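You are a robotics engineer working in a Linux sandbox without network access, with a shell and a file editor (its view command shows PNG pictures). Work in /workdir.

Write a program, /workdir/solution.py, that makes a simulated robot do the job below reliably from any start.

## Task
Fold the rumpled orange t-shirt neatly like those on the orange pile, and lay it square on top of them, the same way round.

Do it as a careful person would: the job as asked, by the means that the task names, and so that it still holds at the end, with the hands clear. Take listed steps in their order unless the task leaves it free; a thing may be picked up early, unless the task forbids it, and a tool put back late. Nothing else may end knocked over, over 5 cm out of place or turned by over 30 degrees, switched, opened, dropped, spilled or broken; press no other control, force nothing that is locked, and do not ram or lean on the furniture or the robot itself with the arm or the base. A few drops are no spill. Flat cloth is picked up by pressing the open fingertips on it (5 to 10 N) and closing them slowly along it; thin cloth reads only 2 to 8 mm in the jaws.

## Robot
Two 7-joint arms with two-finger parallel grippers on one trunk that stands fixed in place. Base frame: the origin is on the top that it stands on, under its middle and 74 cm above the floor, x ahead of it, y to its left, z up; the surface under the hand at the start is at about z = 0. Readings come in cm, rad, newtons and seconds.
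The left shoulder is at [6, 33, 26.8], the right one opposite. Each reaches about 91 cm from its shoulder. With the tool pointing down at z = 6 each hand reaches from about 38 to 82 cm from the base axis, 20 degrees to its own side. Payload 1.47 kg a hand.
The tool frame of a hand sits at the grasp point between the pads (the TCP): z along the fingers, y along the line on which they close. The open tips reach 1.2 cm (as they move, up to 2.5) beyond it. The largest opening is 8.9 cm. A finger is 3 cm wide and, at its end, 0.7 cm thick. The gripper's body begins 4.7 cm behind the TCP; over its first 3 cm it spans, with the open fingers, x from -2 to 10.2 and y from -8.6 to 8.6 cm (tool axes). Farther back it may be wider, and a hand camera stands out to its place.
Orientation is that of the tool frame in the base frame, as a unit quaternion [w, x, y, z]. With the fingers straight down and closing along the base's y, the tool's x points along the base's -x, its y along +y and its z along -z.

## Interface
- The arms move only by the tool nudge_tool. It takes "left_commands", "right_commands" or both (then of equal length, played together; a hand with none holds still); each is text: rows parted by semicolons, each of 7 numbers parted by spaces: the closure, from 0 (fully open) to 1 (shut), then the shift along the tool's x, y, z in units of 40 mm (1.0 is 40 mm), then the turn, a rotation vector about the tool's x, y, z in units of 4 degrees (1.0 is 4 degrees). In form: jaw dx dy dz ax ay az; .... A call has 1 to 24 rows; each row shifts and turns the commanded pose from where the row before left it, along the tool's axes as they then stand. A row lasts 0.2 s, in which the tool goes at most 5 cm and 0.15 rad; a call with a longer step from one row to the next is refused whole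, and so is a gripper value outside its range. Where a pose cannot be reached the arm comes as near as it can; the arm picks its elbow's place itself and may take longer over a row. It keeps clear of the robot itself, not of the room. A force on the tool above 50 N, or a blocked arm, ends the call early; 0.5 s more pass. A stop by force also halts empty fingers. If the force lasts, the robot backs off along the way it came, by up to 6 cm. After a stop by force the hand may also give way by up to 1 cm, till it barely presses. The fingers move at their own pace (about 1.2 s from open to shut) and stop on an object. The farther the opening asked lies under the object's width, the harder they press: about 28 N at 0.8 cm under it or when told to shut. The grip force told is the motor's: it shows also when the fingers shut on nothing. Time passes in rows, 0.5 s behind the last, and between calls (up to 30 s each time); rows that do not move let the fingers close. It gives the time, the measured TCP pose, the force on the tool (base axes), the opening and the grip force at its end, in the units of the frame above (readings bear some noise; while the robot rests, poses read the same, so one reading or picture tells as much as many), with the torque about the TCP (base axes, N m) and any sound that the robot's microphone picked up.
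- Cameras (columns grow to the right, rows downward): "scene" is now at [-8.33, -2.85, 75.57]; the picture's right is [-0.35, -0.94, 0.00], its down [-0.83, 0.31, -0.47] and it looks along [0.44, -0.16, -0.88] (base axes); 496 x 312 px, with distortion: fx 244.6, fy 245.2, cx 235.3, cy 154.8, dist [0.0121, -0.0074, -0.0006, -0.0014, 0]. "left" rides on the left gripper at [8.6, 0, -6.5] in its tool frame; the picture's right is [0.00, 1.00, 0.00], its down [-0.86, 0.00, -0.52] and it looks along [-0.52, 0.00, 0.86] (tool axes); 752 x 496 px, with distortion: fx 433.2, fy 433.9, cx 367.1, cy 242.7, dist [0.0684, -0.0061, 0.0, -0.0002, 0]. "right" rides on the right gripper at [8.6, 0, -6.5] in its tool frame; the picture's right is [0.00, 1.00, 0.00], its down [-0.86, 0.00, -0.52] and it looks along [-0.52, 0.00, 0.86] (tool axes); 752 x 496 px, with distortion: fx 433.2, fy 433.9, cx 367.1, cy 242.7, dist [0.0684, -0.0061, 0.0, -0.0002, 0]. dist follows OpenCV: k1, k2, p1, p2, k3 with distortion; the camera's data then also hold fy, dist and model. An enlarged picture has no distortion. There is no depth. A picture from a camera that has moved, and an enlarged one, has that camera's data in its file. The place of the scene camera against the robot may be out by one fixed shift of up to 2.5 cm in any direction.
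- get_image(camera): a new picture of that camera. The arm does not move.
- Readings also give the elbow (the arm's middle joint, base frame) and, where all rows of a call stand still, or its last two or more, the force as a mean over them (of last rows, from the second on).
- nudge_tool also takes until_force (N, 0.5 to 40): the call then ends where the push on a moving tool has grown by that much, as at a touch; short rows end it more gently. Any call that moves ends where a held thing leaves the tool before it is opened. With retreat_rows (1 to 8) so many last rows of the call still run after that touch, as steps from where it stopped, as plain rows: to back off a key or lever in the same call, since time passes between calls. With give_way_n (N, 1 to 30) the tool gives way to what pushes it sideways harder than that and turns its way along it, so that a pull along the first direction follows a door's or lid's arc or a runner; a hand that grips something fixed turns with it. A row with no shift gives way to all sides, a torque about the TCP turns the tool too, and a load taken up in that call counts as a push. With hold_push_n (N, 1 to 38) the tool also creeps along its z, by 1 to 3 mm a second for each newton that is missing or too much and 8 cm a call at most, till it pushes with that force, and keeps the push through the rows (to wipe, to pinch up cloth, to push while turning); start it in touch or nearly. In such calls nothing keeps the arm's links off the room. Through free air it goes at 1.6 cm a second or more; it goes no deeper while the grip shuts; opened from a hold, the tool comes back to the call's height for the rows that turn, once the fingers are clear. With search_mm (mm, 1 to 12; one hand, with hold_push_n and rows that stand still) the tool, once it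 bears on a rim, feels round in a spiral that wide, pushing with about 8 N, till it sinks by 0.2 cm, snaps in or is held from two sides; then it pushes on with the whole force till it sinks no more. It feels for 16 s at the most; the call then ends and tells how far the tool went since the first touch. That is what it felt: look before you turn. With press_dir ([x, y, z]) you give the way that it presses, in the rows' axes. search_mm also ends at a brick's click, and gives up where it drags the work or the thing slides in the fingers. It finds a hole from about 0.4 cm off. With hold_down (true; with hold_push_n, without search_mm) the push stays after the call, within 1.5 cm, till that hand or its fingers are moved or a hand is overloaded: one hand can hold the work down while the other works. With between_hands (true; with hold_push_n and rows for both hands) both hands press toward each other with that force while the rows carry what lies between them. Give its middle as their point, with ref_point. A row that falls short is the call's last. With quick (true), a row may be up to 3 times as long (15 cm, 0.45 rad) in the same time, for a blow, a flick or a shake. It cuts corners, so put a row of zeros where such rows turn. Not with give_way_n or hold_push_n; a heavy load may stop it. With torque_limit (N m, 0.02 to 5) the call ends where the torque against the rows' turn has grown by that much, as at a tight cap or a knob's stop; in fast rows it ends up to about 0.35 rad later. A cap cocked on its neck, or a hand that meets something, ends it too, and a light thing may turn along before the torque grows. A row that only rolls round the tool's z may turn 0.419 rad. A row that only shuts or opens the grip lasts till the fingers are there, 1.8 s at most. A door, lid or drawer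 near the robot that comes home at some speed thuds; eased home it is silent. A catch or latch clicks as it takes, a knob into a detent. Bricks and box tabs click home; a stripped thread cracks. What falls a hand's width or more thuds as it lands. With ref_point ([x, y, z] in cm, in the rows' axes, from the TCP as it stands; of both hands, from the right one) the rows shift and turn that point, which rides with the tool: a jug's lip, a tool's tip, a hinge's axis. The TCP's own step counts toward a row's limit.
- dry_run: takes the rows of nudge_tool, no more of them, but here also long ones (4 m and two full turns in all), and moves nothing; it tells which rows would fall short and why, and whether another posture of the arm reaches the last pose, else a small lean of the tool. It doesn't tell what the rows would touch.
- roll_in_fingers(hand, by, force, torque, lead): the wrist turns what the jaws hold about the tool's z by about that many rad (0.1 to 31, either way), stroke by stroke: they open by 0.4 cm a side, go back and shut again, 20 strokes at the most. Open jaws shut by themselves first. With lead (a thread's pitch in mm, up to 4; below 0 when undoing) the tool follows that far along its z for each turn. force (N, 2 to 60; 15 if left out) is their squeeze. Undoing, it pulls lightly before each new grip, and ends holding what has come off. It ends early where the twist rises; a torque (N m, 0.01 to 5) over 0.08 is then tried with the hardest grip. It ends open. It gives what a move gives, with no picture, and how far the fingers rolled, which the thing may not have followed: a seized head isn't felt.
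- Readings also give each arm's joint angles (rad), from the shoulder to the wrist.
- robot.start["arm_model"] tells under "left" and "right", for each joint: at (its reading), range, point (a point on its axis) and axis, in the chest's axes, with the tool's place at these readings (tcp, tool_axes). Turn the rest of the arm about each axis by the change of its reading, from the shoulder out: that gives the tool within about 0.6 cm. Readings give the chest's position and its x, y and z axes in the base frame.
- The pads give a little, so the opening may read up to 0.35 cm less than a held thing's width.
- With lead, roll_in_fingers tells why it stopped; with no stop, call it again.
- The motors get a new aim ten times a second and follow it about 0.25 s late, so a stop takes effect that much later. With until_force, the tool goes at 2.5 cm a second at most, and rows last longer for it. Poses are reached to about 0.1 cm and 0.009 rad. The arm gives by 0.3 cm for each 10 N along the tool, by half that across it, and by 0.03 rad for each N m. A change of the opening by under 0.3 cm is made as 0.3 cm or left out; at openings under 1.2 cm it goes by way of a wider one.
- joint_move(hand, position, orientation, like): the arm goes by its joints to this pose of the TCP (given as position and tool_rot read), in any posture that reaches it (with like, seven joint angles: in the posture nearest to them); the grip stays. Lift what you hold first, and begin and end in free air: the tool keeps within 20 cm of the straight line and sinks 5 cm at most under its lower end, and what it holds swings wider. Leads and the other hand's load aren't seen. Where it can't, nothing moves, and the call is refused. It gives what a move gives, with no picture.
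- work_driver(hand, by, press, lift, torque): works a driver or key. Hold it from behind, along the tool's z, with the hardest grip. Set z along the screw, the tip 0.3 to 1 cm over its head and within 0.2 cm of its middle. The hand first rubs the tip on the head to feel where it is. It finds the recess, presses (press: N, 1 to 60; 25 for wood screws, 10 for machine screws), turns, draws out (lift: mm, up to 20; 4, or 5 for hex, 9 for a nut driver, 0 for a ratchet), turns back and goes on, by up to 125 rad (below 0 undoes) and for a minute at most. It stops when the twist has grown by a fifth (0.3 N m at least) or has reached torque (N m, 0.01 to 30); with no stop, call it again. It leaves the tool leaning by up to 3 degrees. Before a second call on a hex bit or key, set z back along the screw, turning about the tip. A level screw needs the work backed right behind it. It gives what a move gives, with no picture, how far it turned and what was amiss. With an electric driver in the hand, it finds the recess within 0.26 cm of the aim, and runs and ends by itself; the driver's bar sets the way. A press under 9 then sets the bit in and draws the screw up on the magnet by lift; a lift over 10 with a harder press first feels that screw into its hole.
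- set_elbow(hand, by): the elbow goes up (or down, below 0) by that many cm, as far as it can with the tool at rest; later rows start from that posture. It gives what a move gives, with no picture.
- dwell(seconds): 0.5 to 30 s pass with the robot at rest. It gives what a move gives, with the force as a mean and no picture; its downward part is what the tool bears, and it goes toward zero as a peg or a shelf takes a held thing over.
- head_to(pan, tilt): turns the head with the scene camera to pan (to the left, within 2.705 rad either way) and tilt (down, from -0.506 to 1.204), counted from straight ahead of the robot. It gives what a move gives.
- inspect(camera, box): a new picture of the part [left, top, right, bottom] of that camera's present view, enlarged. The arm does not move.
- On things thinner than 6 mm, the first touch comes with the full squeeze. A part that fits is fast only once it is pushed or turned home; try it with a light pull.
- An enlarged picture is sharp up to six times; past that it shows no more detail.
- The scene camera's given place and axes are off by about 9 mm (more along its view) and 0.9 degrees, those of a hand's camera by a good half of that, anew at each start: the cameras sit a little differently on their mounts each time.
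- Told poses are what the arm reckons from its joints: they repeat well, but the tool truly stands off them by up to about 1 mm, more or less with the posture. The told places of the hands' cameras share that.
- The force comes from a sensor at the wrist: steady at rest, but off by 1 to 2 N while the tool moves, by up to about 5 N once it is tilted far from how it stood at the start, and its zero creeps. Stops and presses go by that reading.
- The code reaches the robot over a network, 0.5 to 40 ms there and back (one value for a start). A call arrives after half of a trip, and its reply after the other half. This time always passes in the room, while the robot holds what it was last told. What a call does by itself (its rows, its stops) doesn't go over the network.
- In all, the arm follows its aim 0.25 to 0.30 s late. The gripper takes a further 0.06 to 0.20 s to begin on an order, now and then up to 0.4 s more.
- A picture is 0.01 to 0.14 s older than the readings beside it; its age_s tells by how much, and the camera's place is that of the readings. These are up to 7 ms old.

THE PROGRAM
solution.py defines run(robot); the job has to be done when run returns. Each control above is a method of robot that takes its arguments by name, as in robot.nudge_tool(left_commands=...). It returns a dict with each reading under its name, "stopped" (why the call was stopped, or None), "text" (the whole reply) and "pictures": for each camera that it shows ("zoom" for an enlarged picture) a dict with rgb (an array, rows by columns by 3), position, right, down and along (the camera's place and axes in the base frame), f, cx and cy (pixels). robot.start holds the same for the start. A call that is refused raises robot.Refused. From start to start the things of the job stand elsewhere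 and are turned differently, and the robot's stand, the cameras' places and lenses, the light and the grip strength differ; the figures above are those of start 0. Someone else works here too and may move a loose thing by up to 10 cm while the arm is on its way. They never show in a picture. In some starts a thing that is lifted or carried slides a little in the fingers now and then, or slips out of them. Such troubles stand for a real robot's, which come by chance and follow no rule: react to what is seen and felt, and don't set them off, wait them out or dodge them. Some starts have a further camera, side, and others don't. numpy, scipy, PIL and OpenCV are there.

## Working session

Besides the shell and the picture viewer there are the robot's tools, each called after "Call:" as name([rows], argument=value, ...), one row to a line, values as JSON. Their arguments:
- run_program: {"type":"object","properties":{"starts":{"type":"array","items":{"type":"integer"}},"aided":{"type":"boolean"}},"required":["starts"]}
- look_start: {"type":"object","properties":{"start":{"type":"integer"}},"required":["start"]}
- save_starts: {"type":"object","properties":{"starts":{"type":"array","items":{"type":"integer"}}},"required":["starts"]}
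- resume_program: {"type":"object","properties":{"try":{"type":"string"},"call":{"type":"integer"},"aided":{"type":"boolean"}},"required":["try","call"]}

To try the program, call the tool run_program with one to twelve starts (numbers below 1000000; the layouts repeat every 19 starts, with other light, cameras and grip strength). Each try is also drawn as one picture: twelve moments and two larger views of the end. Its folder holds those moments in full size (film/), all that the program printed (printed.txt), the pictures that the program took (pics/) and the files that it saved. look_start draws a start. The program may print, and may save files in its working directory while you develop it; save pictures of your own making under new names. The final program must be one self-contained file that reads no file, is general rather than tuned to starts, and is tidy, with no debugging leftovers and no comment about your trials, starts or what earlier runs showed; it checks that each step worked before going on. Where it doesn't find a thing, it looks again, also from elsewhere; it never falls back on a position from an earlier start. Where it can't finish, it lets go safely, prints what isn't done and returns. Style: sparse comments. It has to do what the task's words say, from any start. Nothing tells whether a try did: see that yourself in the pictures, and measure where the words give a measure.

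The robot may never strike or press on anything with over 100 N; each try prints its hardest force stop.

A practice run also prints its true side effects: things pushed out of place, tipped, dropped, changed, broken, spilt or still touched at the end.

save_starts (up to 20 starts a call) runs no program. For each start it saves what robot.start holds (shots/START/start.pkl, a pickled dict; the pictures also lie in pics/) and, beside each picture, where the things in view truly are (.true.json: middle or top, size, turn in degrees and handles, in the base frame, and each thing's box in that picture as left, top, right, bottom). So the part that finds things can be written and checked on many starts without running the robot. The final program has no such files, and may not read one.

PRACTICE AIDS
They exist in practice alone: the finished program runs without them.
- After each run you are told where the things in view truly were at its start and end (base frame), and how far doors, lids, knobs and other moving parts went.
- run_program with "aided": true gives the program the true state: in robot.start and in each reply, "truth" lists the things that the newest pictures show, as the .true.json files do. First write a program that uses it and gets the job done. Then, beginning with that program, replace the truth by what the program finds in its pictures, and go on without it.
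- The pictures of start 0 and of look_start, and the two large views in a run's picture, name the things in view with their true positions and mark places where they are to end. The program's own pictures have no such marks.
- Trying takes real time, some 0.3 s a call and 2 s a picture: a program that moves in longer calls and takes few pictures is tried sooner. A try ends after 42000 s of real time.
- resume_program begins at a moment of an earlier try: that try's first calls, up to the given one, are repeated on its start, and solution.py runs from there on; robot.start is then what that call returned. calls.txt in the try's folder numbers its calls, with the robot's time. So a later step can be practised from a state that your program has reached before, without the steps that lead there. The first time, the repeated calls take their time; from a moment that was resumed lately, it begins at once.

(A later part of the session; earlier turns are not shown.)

```bash
cd /workdir; ls; wc -l src/*.py; cat mk.sh; cat src/a_motion.py
```

```text
__pycache__
cal.py
cr.py
gr.py
kin.py
lg.py
lib.py
lq.py
mk.sh
mock0.py
mont.py
ov.py
pics
pk.py
rec.py
runs
sh.py
shots
sim
solution.py
src
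start0
tmp
  206 src/a_motion.py
  282 src/b_vision.py
   92 src/base0.py
  128 src/base1.py
  153 src/base2.py
  524 src/c_skills.py
   67 src/dev.py
   20 src/e1.py
   36 src/e2.py
   11 src/e3.py
   19 src/e4.py
  144 src/e5.py
  212 src/e6.py
   47 src/reh.py
 1941 total
#!/bin/bash
# mk.sh [dev]
cd /workdir; cat src/a_motion.py src/b_vision.py src/c_skills.py > solution.py
[ "$1" = dev ] && cat src/dev.py >> solution.py
python3 -m py_compile solution.py && wc -l solution.py
"""Spread a rumpled t-shirt, fold it like those on the pile and lay it on them. Lengths in cm, angles in degrees."""
from itertools import combinations

import cv2
import numpy as np
from scipy.optimize import least_squares
from scipy.spatial.transform import Rotation as Rot

HANDS = ("left", "right")
OTHER = {"left": "right", "right": "left"}
SIGN = {"left": 1, "right": -1}
BASE = {"left": np.array([6.0, 33.0]), "right": np.array([6.0, -33.0])}
USUAL_BEARING = {"left": 25, "right": 5}
DOWN = np.diag([-1.0, 1.0, -1.0])
SPAN = 8.88
TIP = 2.43
LEANS = np.arange(-60, 80, 0.25)


class Setback(Exception):
    """A step did not work; the job goes on from a fresh look."""


class Missed(Setback):
    """A pinch took no cloth; the shirt lies as before."""


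class GiveUp(Exception):
    """The job cannot be finished."""


def unit(v):
    v = np.asarray(v, float)
    return v / (np.linalg.norm(v) + 1e-9)


def heading(v):
    return float(np.degrees(np.arctan2(v[1], v[0])))


def way(angle):
    return np.array([np.cos(np.radians(angle)), np.sin(np.radians(angle))])


def across(v):
    return np.array([-v[1], v[0]])


def wrap(angle):
    return (angle + 180) % 360 - 180


def dist(a, b):
    return float(np.hypot(a[0] - b[0], a[1] - b[1]))


def pose(xy, z, yaw, lean=(0, 0), gap=SPAN):
    """Place of the shut fingertips, yaw (180: camera ahead), lean of the fingers toward x and y, opening."""
    return np.array([xy[0], xy[1], z, yaw, lean[0], lean[1], gap], float)


def change(p, xy=None, z=None, yaw=None, lean=None, gap=None):
    p = p.copy()
    for part, value in ((slice(0, 2), xy), (2, z), (3, yaw), (slice(4, 6), lean), (6, gap)):
        if value is not None:
            p[part] = value
    return p


def leaning(lean):
    return Rot.from_rotvec([lean[1], -lean[0], 0], degrees=True)


def axes(p):
    return (leaning(p[4:6]) * Rot.from_euler("z", p[3], degrees=True)).as_matrix() @ DOWN


def bearing(hand, xy):
    return heading(np.asarray(xy[:2]) - BASE[hand])


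def in_reach(hand, p):
    """The pose with its lean changed as little as the arm's reach demands."""
    out = unit(p[:2] - BASE[hand])
    s, c = np.sin(np.radians(LEANS)), np.cos(np.radians(LEANS))
    far, high = dist(p, BASE[hand]) - 29.3 * s - 7.6 * c, p[2] + 29.3 * c - 7.6 * s - 26.8
    miss = np.maximum(np.hypot(far, high) - 62.0, 0) + np.maximum(15.8 - far, 0)
    want = p[4:6] @ out
    best = LEANS[np.argmin(miss * 100 + np.abs(LEANS - want))]
    return change(p, lean=p[4:6] + out * (best - want))


def resting(p, height):
    """The pose lowered till its lower fingertip is at this height."""
    R = axes(p)
    back = TIP - np.interp(p[6], [0, 2.7, 4.5, 6.5, SPAN], [2.43, 2.5, 2.36, 2.0, 1.22])
    return change(p, z=height + back * R[2, 2] + abs(R[2, 1]) * (p[6] / 2 + 0.6) + abs(R[2, 0]))


class Arms:
    def __init__(self, robot):
        self.robot = robot
        self.state = dict(robot.start)
        self.at = {h: self.measured(h, SPAN if self.width(h) > 2.2 else 0) for h in HANDS}

    def __getitem__(self, hand):
        return self.at[hand]

    def width(self, hand):
        return self.state[hand + "_gripper_width"]

    def force(self, hand):
        return np.array(self.state[hand + "_wrist_force"], float)

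    def holds(self, hand):
        return self.at[hand][6] == 0 and self.width(hand) > 0.08

    def tool(self, hand):
        w, x, y, z = self.state[hand + "_tool_rot"]
        return np.array(self.state[hand + "_position"], float), Rot.from_quat([x, y, z, w]).as_matrix()

    def measured(self, hand, gap, near=None):
        tcp, R = self.tool(hand)
        tip = tcp + TIP * R[:, 2]
        lean = unit(R[:2, 2]) * np.degrees(np.arccos(np.clip(-R[2, 2], -1, 1)))
        yaw = heading(-leaning(lean).inv().apply(R[:, 0]))
        if near is None:
            near = bearing(hand, tip) + 180 + SIGN[hand] * np.degrees(self.state[hand + "_joint angles"][6])
        return pose(tip, tip[2], near + wrap(yaw - near), lean, gap)

    def rows(self, hand, poses):
        tcp, R = self.tool(hand)
        rows = []
        for p in poses:
            S = axes(p)
            goal = p[:3] - TIP * S[:, 2]
            row = np.clip(1 - p[6] / SPAN, 0, 1), *(R.T @ (goal - tcp) / 4), *(Rot.from_matrix(R.T @ S).as_rotvec(degrees=True) / 4)
            rows.append(" ".join("%.4f" % v for v in row))
            tcp, R = goal, S
        return "; ".join(rows)

    def plan(self, goals, step, turn):
        """One pose a row, from where the hands are through their goals, leg by leg together."""
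        now = {h: self.at[h] for h in goals}
        paths = {h: [] for h in goals}
        for leg in range(max(map(len, goals.values()))):
            then = {h: in_reach(h, g[min(leg, len(g) - 1)]) for h, g in goals.items()}
            fine, cost = {}, np.zeros(12)
            for h in goals:
                fine[h] = np.array([now[h]] + [in_reach(h, p) for p in np.linspace(now[h], then[h], 13)[1:]])
                R = Rot.from_matrix([axes(p) for p in fine[h]])
                shifts = np.linalg.norm(np.diff(fine[h][:, :3] - R.apply([0, 0, TIP]), axis=0), axis=1)
                cost = np.max([cost, shifts / step, (R[:-1].inv() * R[1:]).magnitude() / turn], axis=0)
            total = np.r_[0, np.cumsum(cost + 1e-4)]
            marks = np.linspace(0, total[-1], int(np.ceil(total[-1])) + 1)[1:]
            for h in goals:
                paths[h] += list(np.stack([np.interp(marks, total, column) for column in fine[h].T], 1))
            now = then
        return paths

    def go(self, goals, step=4.6, **options):
        """Moves through the poses given for each hand, `step` cm a row. Returns why it was stopped, if it was."""
        goals = {h: g if isinstance(g, list) else [g] for h, g in goals.items()}
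        quick = step > 4.8
        if quick:
            options["quick"] = True
        paths = self.plan(goals, step, 0.3 if quick else 0.138)
        while True:
            left = len(next(iter(paths.values())))
            size = -(-left // -(-left // 24))
            commands = {h + "_commands": self.rows(h, path[:size]) for h, path in paths.items()}
            self.state.update(self.robot.nudge_tool(**commands, **options))
            for h, path in paths.items():
                self.at[h] = self.measured(h, path[size - 1][6], path[size - 1][3])
            if self.state["stopped"] or size == left:
                return self.state["stopped"]
            paths = self.plan({h: path[size:] for h, path in paths.items()}, *((14, 0.43) if quick else (4.95, 0.148)))

    def picture(self, hand):
        self.state.update(self.robot.get_image(camera=hand))
        return self.state["pictures"][hand]

    def fingers(self, hand):
        tcp, R = self.tool(hand)
        half = self.width(hand) / 2
        tip = 1.6 if half > 4 else 2.8
        shape = np.array([(x, y, z) for x in (-1.8, 1.8) for y, z in ((half - 0.3, tip), (half + 1.2, tip), (half - 0.3, -4), (half + 2.6, -4))])
        return [tcp + shape * [1, side, 1] @ R.T for side in (1, -1)]

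    def body(self, hand):
        tcp, R = self.tool(hand)
        return tcp + np.array([(x, y, z) for x in (-5, 11.5) for y in (-5.5, 5.5) for z in (-4.5, -26)]) @ R.T

    def centre_elbow(self, hand):
        """Takes out the sideways drift of the elbow; the hand must be in free air."""
        tcp, R = self.tool(hand)
        inward = -SIGN[hand] * bearing(hand, tcp - 27 * R[:, 2])
        twist = (inward - USUAL_BEARING[hand]) / 2
        if abs(np.degrees(self.state[hand + "_joint angles"][2]) - twist) < 16:
            return
        like = np.radians([inward - twist, -20, twist, 100, 0, 85, inward + SIGN[hand] * (self.at[hand][3] - 180)])
        try:
            self.state.update(self.robot.joint_move(hand=hand, position=tcp.tolist(), orientation=list(self.state[hand + "_tool_rot"]), like=like.tolist()))
        except self.robot.Refused:
            self.state.update(self.robot.set_elbow(hand=hand, by=15))
        self.at[hand] = self.measured(hand, self.at[hand][6], self.at[hand][3])
```

```bash
cd /workdir; cat src/b_vision.py
```

```text
CELL = 0.2
CORNER = np.array([-2.0, -66.0])
GRID = CORNER + CELL * np.indices((390, 640)).transpose(1, 2, 0)

# Half of the flat shirt's outline, across and up from the middle of its hem.
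HEM, ARMPIT, CUFF, SLEEVE, SHOULDER, NECK = np.array([(16.1, 0), (16.2, 24.6), (19.8, 24.0), (24.8, 32.5), (15.0, 37.3), (4.8, 41.4)])
CHEST = np.array([0, 29.0])
HEM_PART = np.array([(-HEM[0], 10), -HEM, HEM, (HEM[0], 10)])
CORNER_PART = np.array([(7, 0), HEM, (HEM[0], 12)])
SLEEVE_PART = np.array([ARMPIT - [0, 3], ARMPIT, CUFF, SLEEVE, SHOULDER])
FAR_HALF = np.array([(-6, 0), HEM, ARMPIT, CUFF, SLEEVE, SHOULDER, NECK])
OUTLINE = np.vstack([FAR_HALF[1:], (0, 39.2), FAR_HALF[:0:-1] * [-1, 1]])


class Frame:
    """A place on the table: v runs toward the collar, u to the right of that."""

    def __init__(self, origin, angle):
        self.origin, self.angle = np.array(origin, float), wrap(angle)
        self.up, self.side = way(angle), way(angle - 90)

    def __call__(self, uv):
        return self.origin + np.asarray(uv, float) @ [self.side, self.up]

    def local(self, xy):
        return (np.asarray(xy) - self.origin) @ np.transpose([self.side, self.up])


def project(pic, points):
    q = (points - pic["position"]) @ np.transpose([pic["right"], pic["down"], pic["along"]])
    depth = np.maximum(q[..., 2], 0.5)
    x, y = np.clip(q[..., 0] / depth, -1.5, 1.5), np.clip(q[..., 1] / depth, -1.5, 1.5)
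    k1, k2, p1, p2, k3 = pic.get("dist", np.zeros(5))
    r2 = x * x + y * y
    radial = 1 + r2 * (k1 + r2 * (k2 + r2 * k3))
    u = pic["f"] * (x * radial + 2 * p1 * x * y + p2 * (r2 + 2 * x * x)) + pic["cx"]
    v = pic.get("fy", pic["f"]) * (y * radial + p1 * (r2 + 2 * y * y) + 2 * p2 * x * y) + pic["cy"]
    return np.stack([u, v], -1)


def remounted(pic, error):
    """The picture with its camera shifted and turned in its own axes."""
    R = np.array([pic["right"], pic["down"], pic["along"]])
    right, down, along = Rot.from_rotvec(error[3:], degrees=True).as_matrix() @ R
    return {**pic, "position": pic["position"] + error[:3] @ R, "right": right, "down": down, "along": along}


def features(pic):
    """The sight lines of a picture's features in the camera's axes, and what the features look like."""
    points, looks = cv2.SIFT_create(1500, contrastThreshold=0.02).detectAndCompute(cv2.cvtColor(pic["rgb"], cv2.COLOR_RGB2GRAY), None)
    if len(points) < 2:
        return None, None
    lens = np.array([[pic["f"], 0, pic["cx"]], [0, pic.get("fy", pic["f"]), pic["cy"]], [0, 0, 1]])
    flat = cv2.undistortPoints(np.array([[p.pt] for p in points]), lens, np.array(pic.get("dist", np.zeros(5)), float))[:, 0]
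    return np.c_[flat, np.ones(len(flat))], looks


def crossing(first, second, errors):
    """By how many pixels pairs of sight lines miss each other, and how far away. Each side is (hand, picture, lines)."""
    origins, ways = [], []
    for hand, pic, lines in (first, second):
        pic = remounted(pic, errors[hand])
        lines = lines @ [pic["right"], pic["down"], pic["along"]]
        origins.append(pic["position"])
        ways.append(lines / np.linalg.norm(lines, axis=1, keepdims=True))
    base, normal = origins[1] - origins[0], np.cross(*ways)
    size = np.linalg.norm(normal, axis=1) + 1e-9
    ranges = [(np.cross(base, w) * normal).sum(1) / size ** 2 for w in ways]
    return normal @ base / size / np.hypot(*ranges) * pic["f"], np.minimum(*ranges)


def mounting_errors(shots):
    """How each hand's camera sits off its told place, from what several (hand, picture) shots have in common."""
    errors = {h: np.zeros(6) for h in HANDS}
    seen = [(hand, pic, *features(pic)) for hand, pic in shots]
    pairs = []
    for a, b in combinations([s for s in seen if s[2] is not None], 2):
        matches = [(m.queryIdx, m.trainIdx) for m, rival in cv2.BFMatcher().knnMatch(a[3], b[3], k=2) if m.distance < 0.75 * rival.distance]
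        if len(matches) > 4 and np.linalg.norm(a[1]["position"] - b[1]["position"]) > 4:
            i, j = np.transpose(matches)
            miss, far = crossing((*a[:2], a[2][i]), (*b[:2], b[2][j]), errors)
            good = (np.abs(miss) < 14) & (far > 20) & (far < 250)
            if good.sum() > 4:
                pairs.append(((*a[:2], a[2][i[good]]), (*b[:2], b[2][j[good]])))

    def misses(x):
        return np.concatenate([crossing(*pair, dict(zip(HANDS, x.reshape(2, 6))))[0] for pair in pairs] + [0.3 * x])

    return dict(zip(HANDS, least_squares(misses, np.zeros(12), loss="cauchy", f_scale=0.5).x.reshape(2, 6)))


def level_of(pics, middle):
    """The height at which two pictures agree best on the patch around a place."""
    patch = middle + np.mgrid[-7:7:0.15, -7:7:0.15].T

    def agreement(z):
        points = np.dstack([patch, np.full(patch.shape[:2], z)])
        looks = [cv2.remap(p["rgb"][..., 2].astype(np.float32), project(p, points).astype(np.float32), None, cv2.INTER_LINEAR) for p in pics]
        return np.nan_to_num(np.corrcoef(looks[0].ravel(), looks[1].ravel())[0, 1])

    best, level = max((agreement(z), z) for z in np.arange(1, 16, 0.1))
    return level if best > 0.6 else None


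def disc(radius):
    return cv2.getStructuringElement(cv2.MORPH_ELLIPSE, (2 * round(radius / CELL) + 1,) * 2)


def grown(mask, radius):
    return (cv2.dilate if radius > 0 else cv2.erode)(mask.astype(np.uint8), disc(abs(radius))) > 0


def area(mask):
    return mask.sum() * CELL ** 2


def sample(field, points):
    cells = ((points - CORNER) / CELL).astype(np.float32).reshape(1, -1, 2)
    return cv2.remap(field.astype(np.float32), cells[..., 1], cells[..., 0], cv2.INTER_LINEAR, borderMode=cv2.BORDER_REPLICATE)[0]


def block(frame, half, top):
    return np.array([[*frame(half * [u, v]), z] for u in (-1, 1) for v in (-1, 1) for z in (0, top)])


class View:
    """A picture redrawn as a map of the level z; `screens` are convex bodies that hide what is behind them."""

    def __init__(self, pic, z=0.5, screens=()):
        self.pic, self.z = pic, z
        pixels = project(pic, np.dstack([GRID, np.full(GRID.shape[:2], z)])).astype(np.float32)
        clear = np.pad(np.ones(np.subtract(pic["rgb"].shape[:2], 4), np.uint8), 2)
        for body in screens:
            cv2.fillConvexPoly(clear, cv2.convexHull(project(pic, body).astype(np.int32)), 0)
        self.seen = cv2.remap(clear, pixels, None, cv2.INTER_NEAREST) > 0
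        rgb = cv2.remap(cv2.GaussianBlur(pic["rgb"].astype(np.float32), (0, 0), 0.7), pixels, None, cv2.INTER_LINEAR) + 1
        plain = self.seen & (np.ptp(rgb, axis=2) < 0.3 * rgb.max(2)) & (rgb.max(2) > 50)
        if plain.any():
            grey = np.median(rgb[plain], axis=0)
            rgb *= grey.mean() / grey
        self.light = rgb.mean(2)
        red, green, blue = rgb.transpose(2, 0, 1)
        orange = self.seen & (red - blue > 0.36 * red + 3) & (red > 1.15 * green) & (green > 0.9 * blue)
        self.orange = grown(grown(orange, -0.4), 0.4)

    def blobs(self):
        """The patches of orange cloth, print included, largest first."""
        closed = grown(grown(self.orange, 0.4), -0.4).astype(np.uint8)
        rims = sorted(cv2.findContours(closed, cv2.RETR_EXTERNAL, cv2.CHAIN_APPROX_NONE)[0], key=cv2.contourArea, reverse=True)
        return [cv2.fillPoly(np.zeros_like(closed), [rim], 1) > 0 for rim in rims if cv2.contourArea(rim) * CELL ** 2 > 25]

    def print_on(self, blob):
        return grown(blob, -0.6) & self.seen & ~self.orange & (self.light > 0.9 * np.median(self.light[blob]))

    def shows_print(self, place):
        spot = self.seen & (np.linalg.norm(GRID - place, axis=2) < 5.5)
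        cloth = spot & self.orange
        return cloth.any() and area(spot & ~self.orange & (self.light > 0.9 * np.median(self.light[cloth]))) > 5

    def table_edge(self):
        """How far ahead the smooth top gives way to the floor."""
        light = cv2.GaussianBlur(np.log(self.light), (0, 0), 2, sigmaY=0.7)
        rough = np.abs(light - cv2.GaussianBlur(light, (1, 9), 0))
        bare = grown(self.seen, -1.4) & ~grown(self.orange, 3) & (np.abs(GRID[..., 1] + 5) < 38)
        rows = np.array([np.log(np.median(r[b]) + 1e-4) if b.sum() > 50 else np.nan for r, b in zip(rough, bare)])
        steps = np.array([rows[i:i + 15].mean() - rows[i - 15:i].mean() if GRID[i, 0, 0] > 35 else 0 for i in range(len(rows) - 15)])
        best = np.argmax(np.nan_to_num(steps))
        return float(GRID[best, 0, 0] + 1.2) if steps[best] > 0.5 else None


def rectangle(blob):
    """The middle and heading of the long axis, the size, and how well the patch fills it."""
    middle, size, angle = cv2.minAreaRect(GRID[blob].astype(np.float32))
    frame = Frame(middle, angle if size[0] > size[1] else angle + 90)
    return frame, np.sort(size), area(blob) / np.prod(np.add(size, CELL))


def collar_first(view, blob, frame, size):
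    """The frame turned toward the end of a folded shirt that shows the collar's seams."""
    seams = np.hypot(*np.gradient(cv2.GaussianBlur(np.log(view.light), (0, 0), 0.8)))
    u, v = frame.local(GRID).transpose(2, 0, 1)
    cloth = grown(blob, -1.0) & ~grown(view.print_on(blob), 1.0) & (np.abs(u) < 0.3 * size[0])
    ends = [np.mean(seams[cloth & (sign * v > 0.25 * size[1])]) for sign in (1, -1)]
    return Frame(frame.origin, frame.angle + 180 * (ends[1] > ends[0]))


def spaced(line):
    """Points along a counter-clockwise line, and the outward normal at each."""
    counts = [(a, b, max(1, round(dist(a, b) / 0.8))) for a, b in zip(line, line[1:])]
    return (np.vstack([np.linspace(a, b, 2 * n + 1)[1::2] for a, b, n in counts]),
            np.vstack([np.tile(-across(unit(b - a)), (n, 1)) for a, b, n in counts]))


class Shape:
    """The shirt's patch on the table, of which only the `known` part shows."""

    def __init__(self, cloth, known):
        self.cloth, self.known, self.points = cloth, known, GRID[cloth]
        inside = cv2.distanceTransform((cloth | ~known).astype(np.uint8), cv2.DIST_L2, 5)
        outside = cv2.distanceTransform((~cloth).astype(np.uint8), cv2.DIST_L2, 5)
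        self.beyond = (outside - inside + np.where(cloth, 0.5, -0.5)) * CELL
        self.sure = grown(known, -0.6).astype(np.float32)

    def tip(self, direction):
        """The end of the cloth in a direction, and the way in which that corner points."""
        reach = self.points @ direction
        end = self.points[reach > reach.max() - 0.35].mean(0)
        end = self.points[np.argmin(np.linalg.norm(self.points - end, axis=1))]
        return end, unit(end - self.points[np.linalg.norm(self.points - end, axis=1) < 4.5].mean(0))

    def tips(self):
        """The corners that stick out in plain view, the farthest from the middle first."""
        middle, found = self.points.mean(0), []
        for end, outward in sorted((self.tip(way(a)) for a in range(0, 360, 15)), key=lambda t: 0.1 * t[0][0] - dist(t[0], middle)):
            if sample(self.sure, end + outward)[0] > 0.5 and all(dist(end, t[0]) > 6 for t in found):
                found.append((end, outward))
        return found

    def misses(self, frame, rim):
        points = frame(rim)
        return sample(self.beyond, points), sample(self.sure, points) > 0.5

    def misfit(self, frame, rim, normals, unknown):
        gap, sure = self.misses(frame, rim)
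        facing = self.misses(frame, rim - 0.8 * normals)[0] < gap - 0.45
        return np.where(sure, np.where(facing, np.minimum(np.abs(gap), 1.5), 1.5), unknown).mean()

    def find(self, line, corner, side=1, near=None, angles=range(0, 360, 6), unknown=1.2):
        """The frame that lays a stretch of the flat shirt's outline best on the rim, and the mean miss."""
        (rim, normals), corner = spaced(line[::side] * [side, 1]), corner * [side, 1]

        def frame(x):
            return Frame(x[:2] - Frame((0, 0), x[2])(corner), x[2])

        def cost(x):
            return self.misfit(frame(x), rim, normals, unknown)

        def gaps(x):
            return np.prod(self.misses(frame(x), rim), axis=0)

        def slopes(x):
            return np.transpose([(gaps(x + d) - gaps(x - d)) / (2 * d.max()) for d in np.diag([0.2, 0.2, 0.8])])

        contour = max(cv2.findContours(self.cloth.astype(np.uint8), cv2.RETR_EXTERNAL, cv2.CHAIN_APPROX_NONE)[0], key=len)
        places = list(CORNER + CELL * cv2.approxPolyDP(contour, 0.6 / CELL, True)[:, 0, ::-1])
        if near:
            places = [p for p in places if dist(p, near(corner)) < 3.5] + [near(corner)]
            angles = near.angle + np.array([-12, -6, 0, 6, 12])
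        guesses = sorted((np.r_[p, a] for p in places for a in angles), key=cost)[:6]
        best = min((least_squares(gaps, g, slopes, loss="cauchy", f_scale=0.4, x_scale=[1, 1, 3], max_nfev=20).x for g in guesses), key=cost)
        return frame(best), cost(best)

    def whole(self):
        """The shirt's frame if nearly all of it lies flat."""
        scale = round(1 / CELL)
        votes = cv2.resize(np.float32(self.cloth * 2 - 1) * (self.known | self.cloth), None, fx=1 / scale, fy=1 / scale, interpolation=cv2.INTER_AREA)
        fits = []
        for angle in range(0, 360, 3):
            stencil = np.zeros((65 * scale, 65 * scale), np.float32)
            corners = (Frame((0, 0), angle)(OUTLINE - [0, 20]) + 32.4) * scale
            cv2.fillPoly(stencil, [corners[:, ::-1].round().astype(np.int32)], 1)
            score = cv2.filter2D(votes, -1, cv2.resize(stencil, (65, 65), interpolation=cv2.INTER_AREA), borderType=cv2.BORDER_CONSTANT)
            fits.append((score.max(), angle, np.unravel_index(score.argmax(), score.shape)))
        score, angle, cell = max(fits)
        return Frame(CORNER + cell + 0.4 - 20 * way(angle), angle) if score > 0.77 * area(self.cloth) else None

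    def hem(self):
        """The shirt's frame if its hem lies flat."""
        frame, miss = self.find(HEM_PART, HEM)
        return frame if miss < 0.37 else None

    def sleeves(self):
        """For each side on which a sleeve lies flat, the shirt's frame as that sleeve tells it."""
        fits = {side: self.find(SLEEVE_PART, SLEEVE, side) for side in (1, -1)}
        return {side: frame for side, (frame, miss) in fits.items() if miss < 0.36}

    def hem_corner(self, near, side):
        """The shirt's frame as one hem corner tells it, if that lies flat about where `near` puts it."""
        frame, miss = self.find(CORNER_PART, HEM, side, near)
        return frame if miss < 0.3 and dist(frame(HEM * [side, 1]), near(HEM * [side, 1])) < 3.5 else None
```

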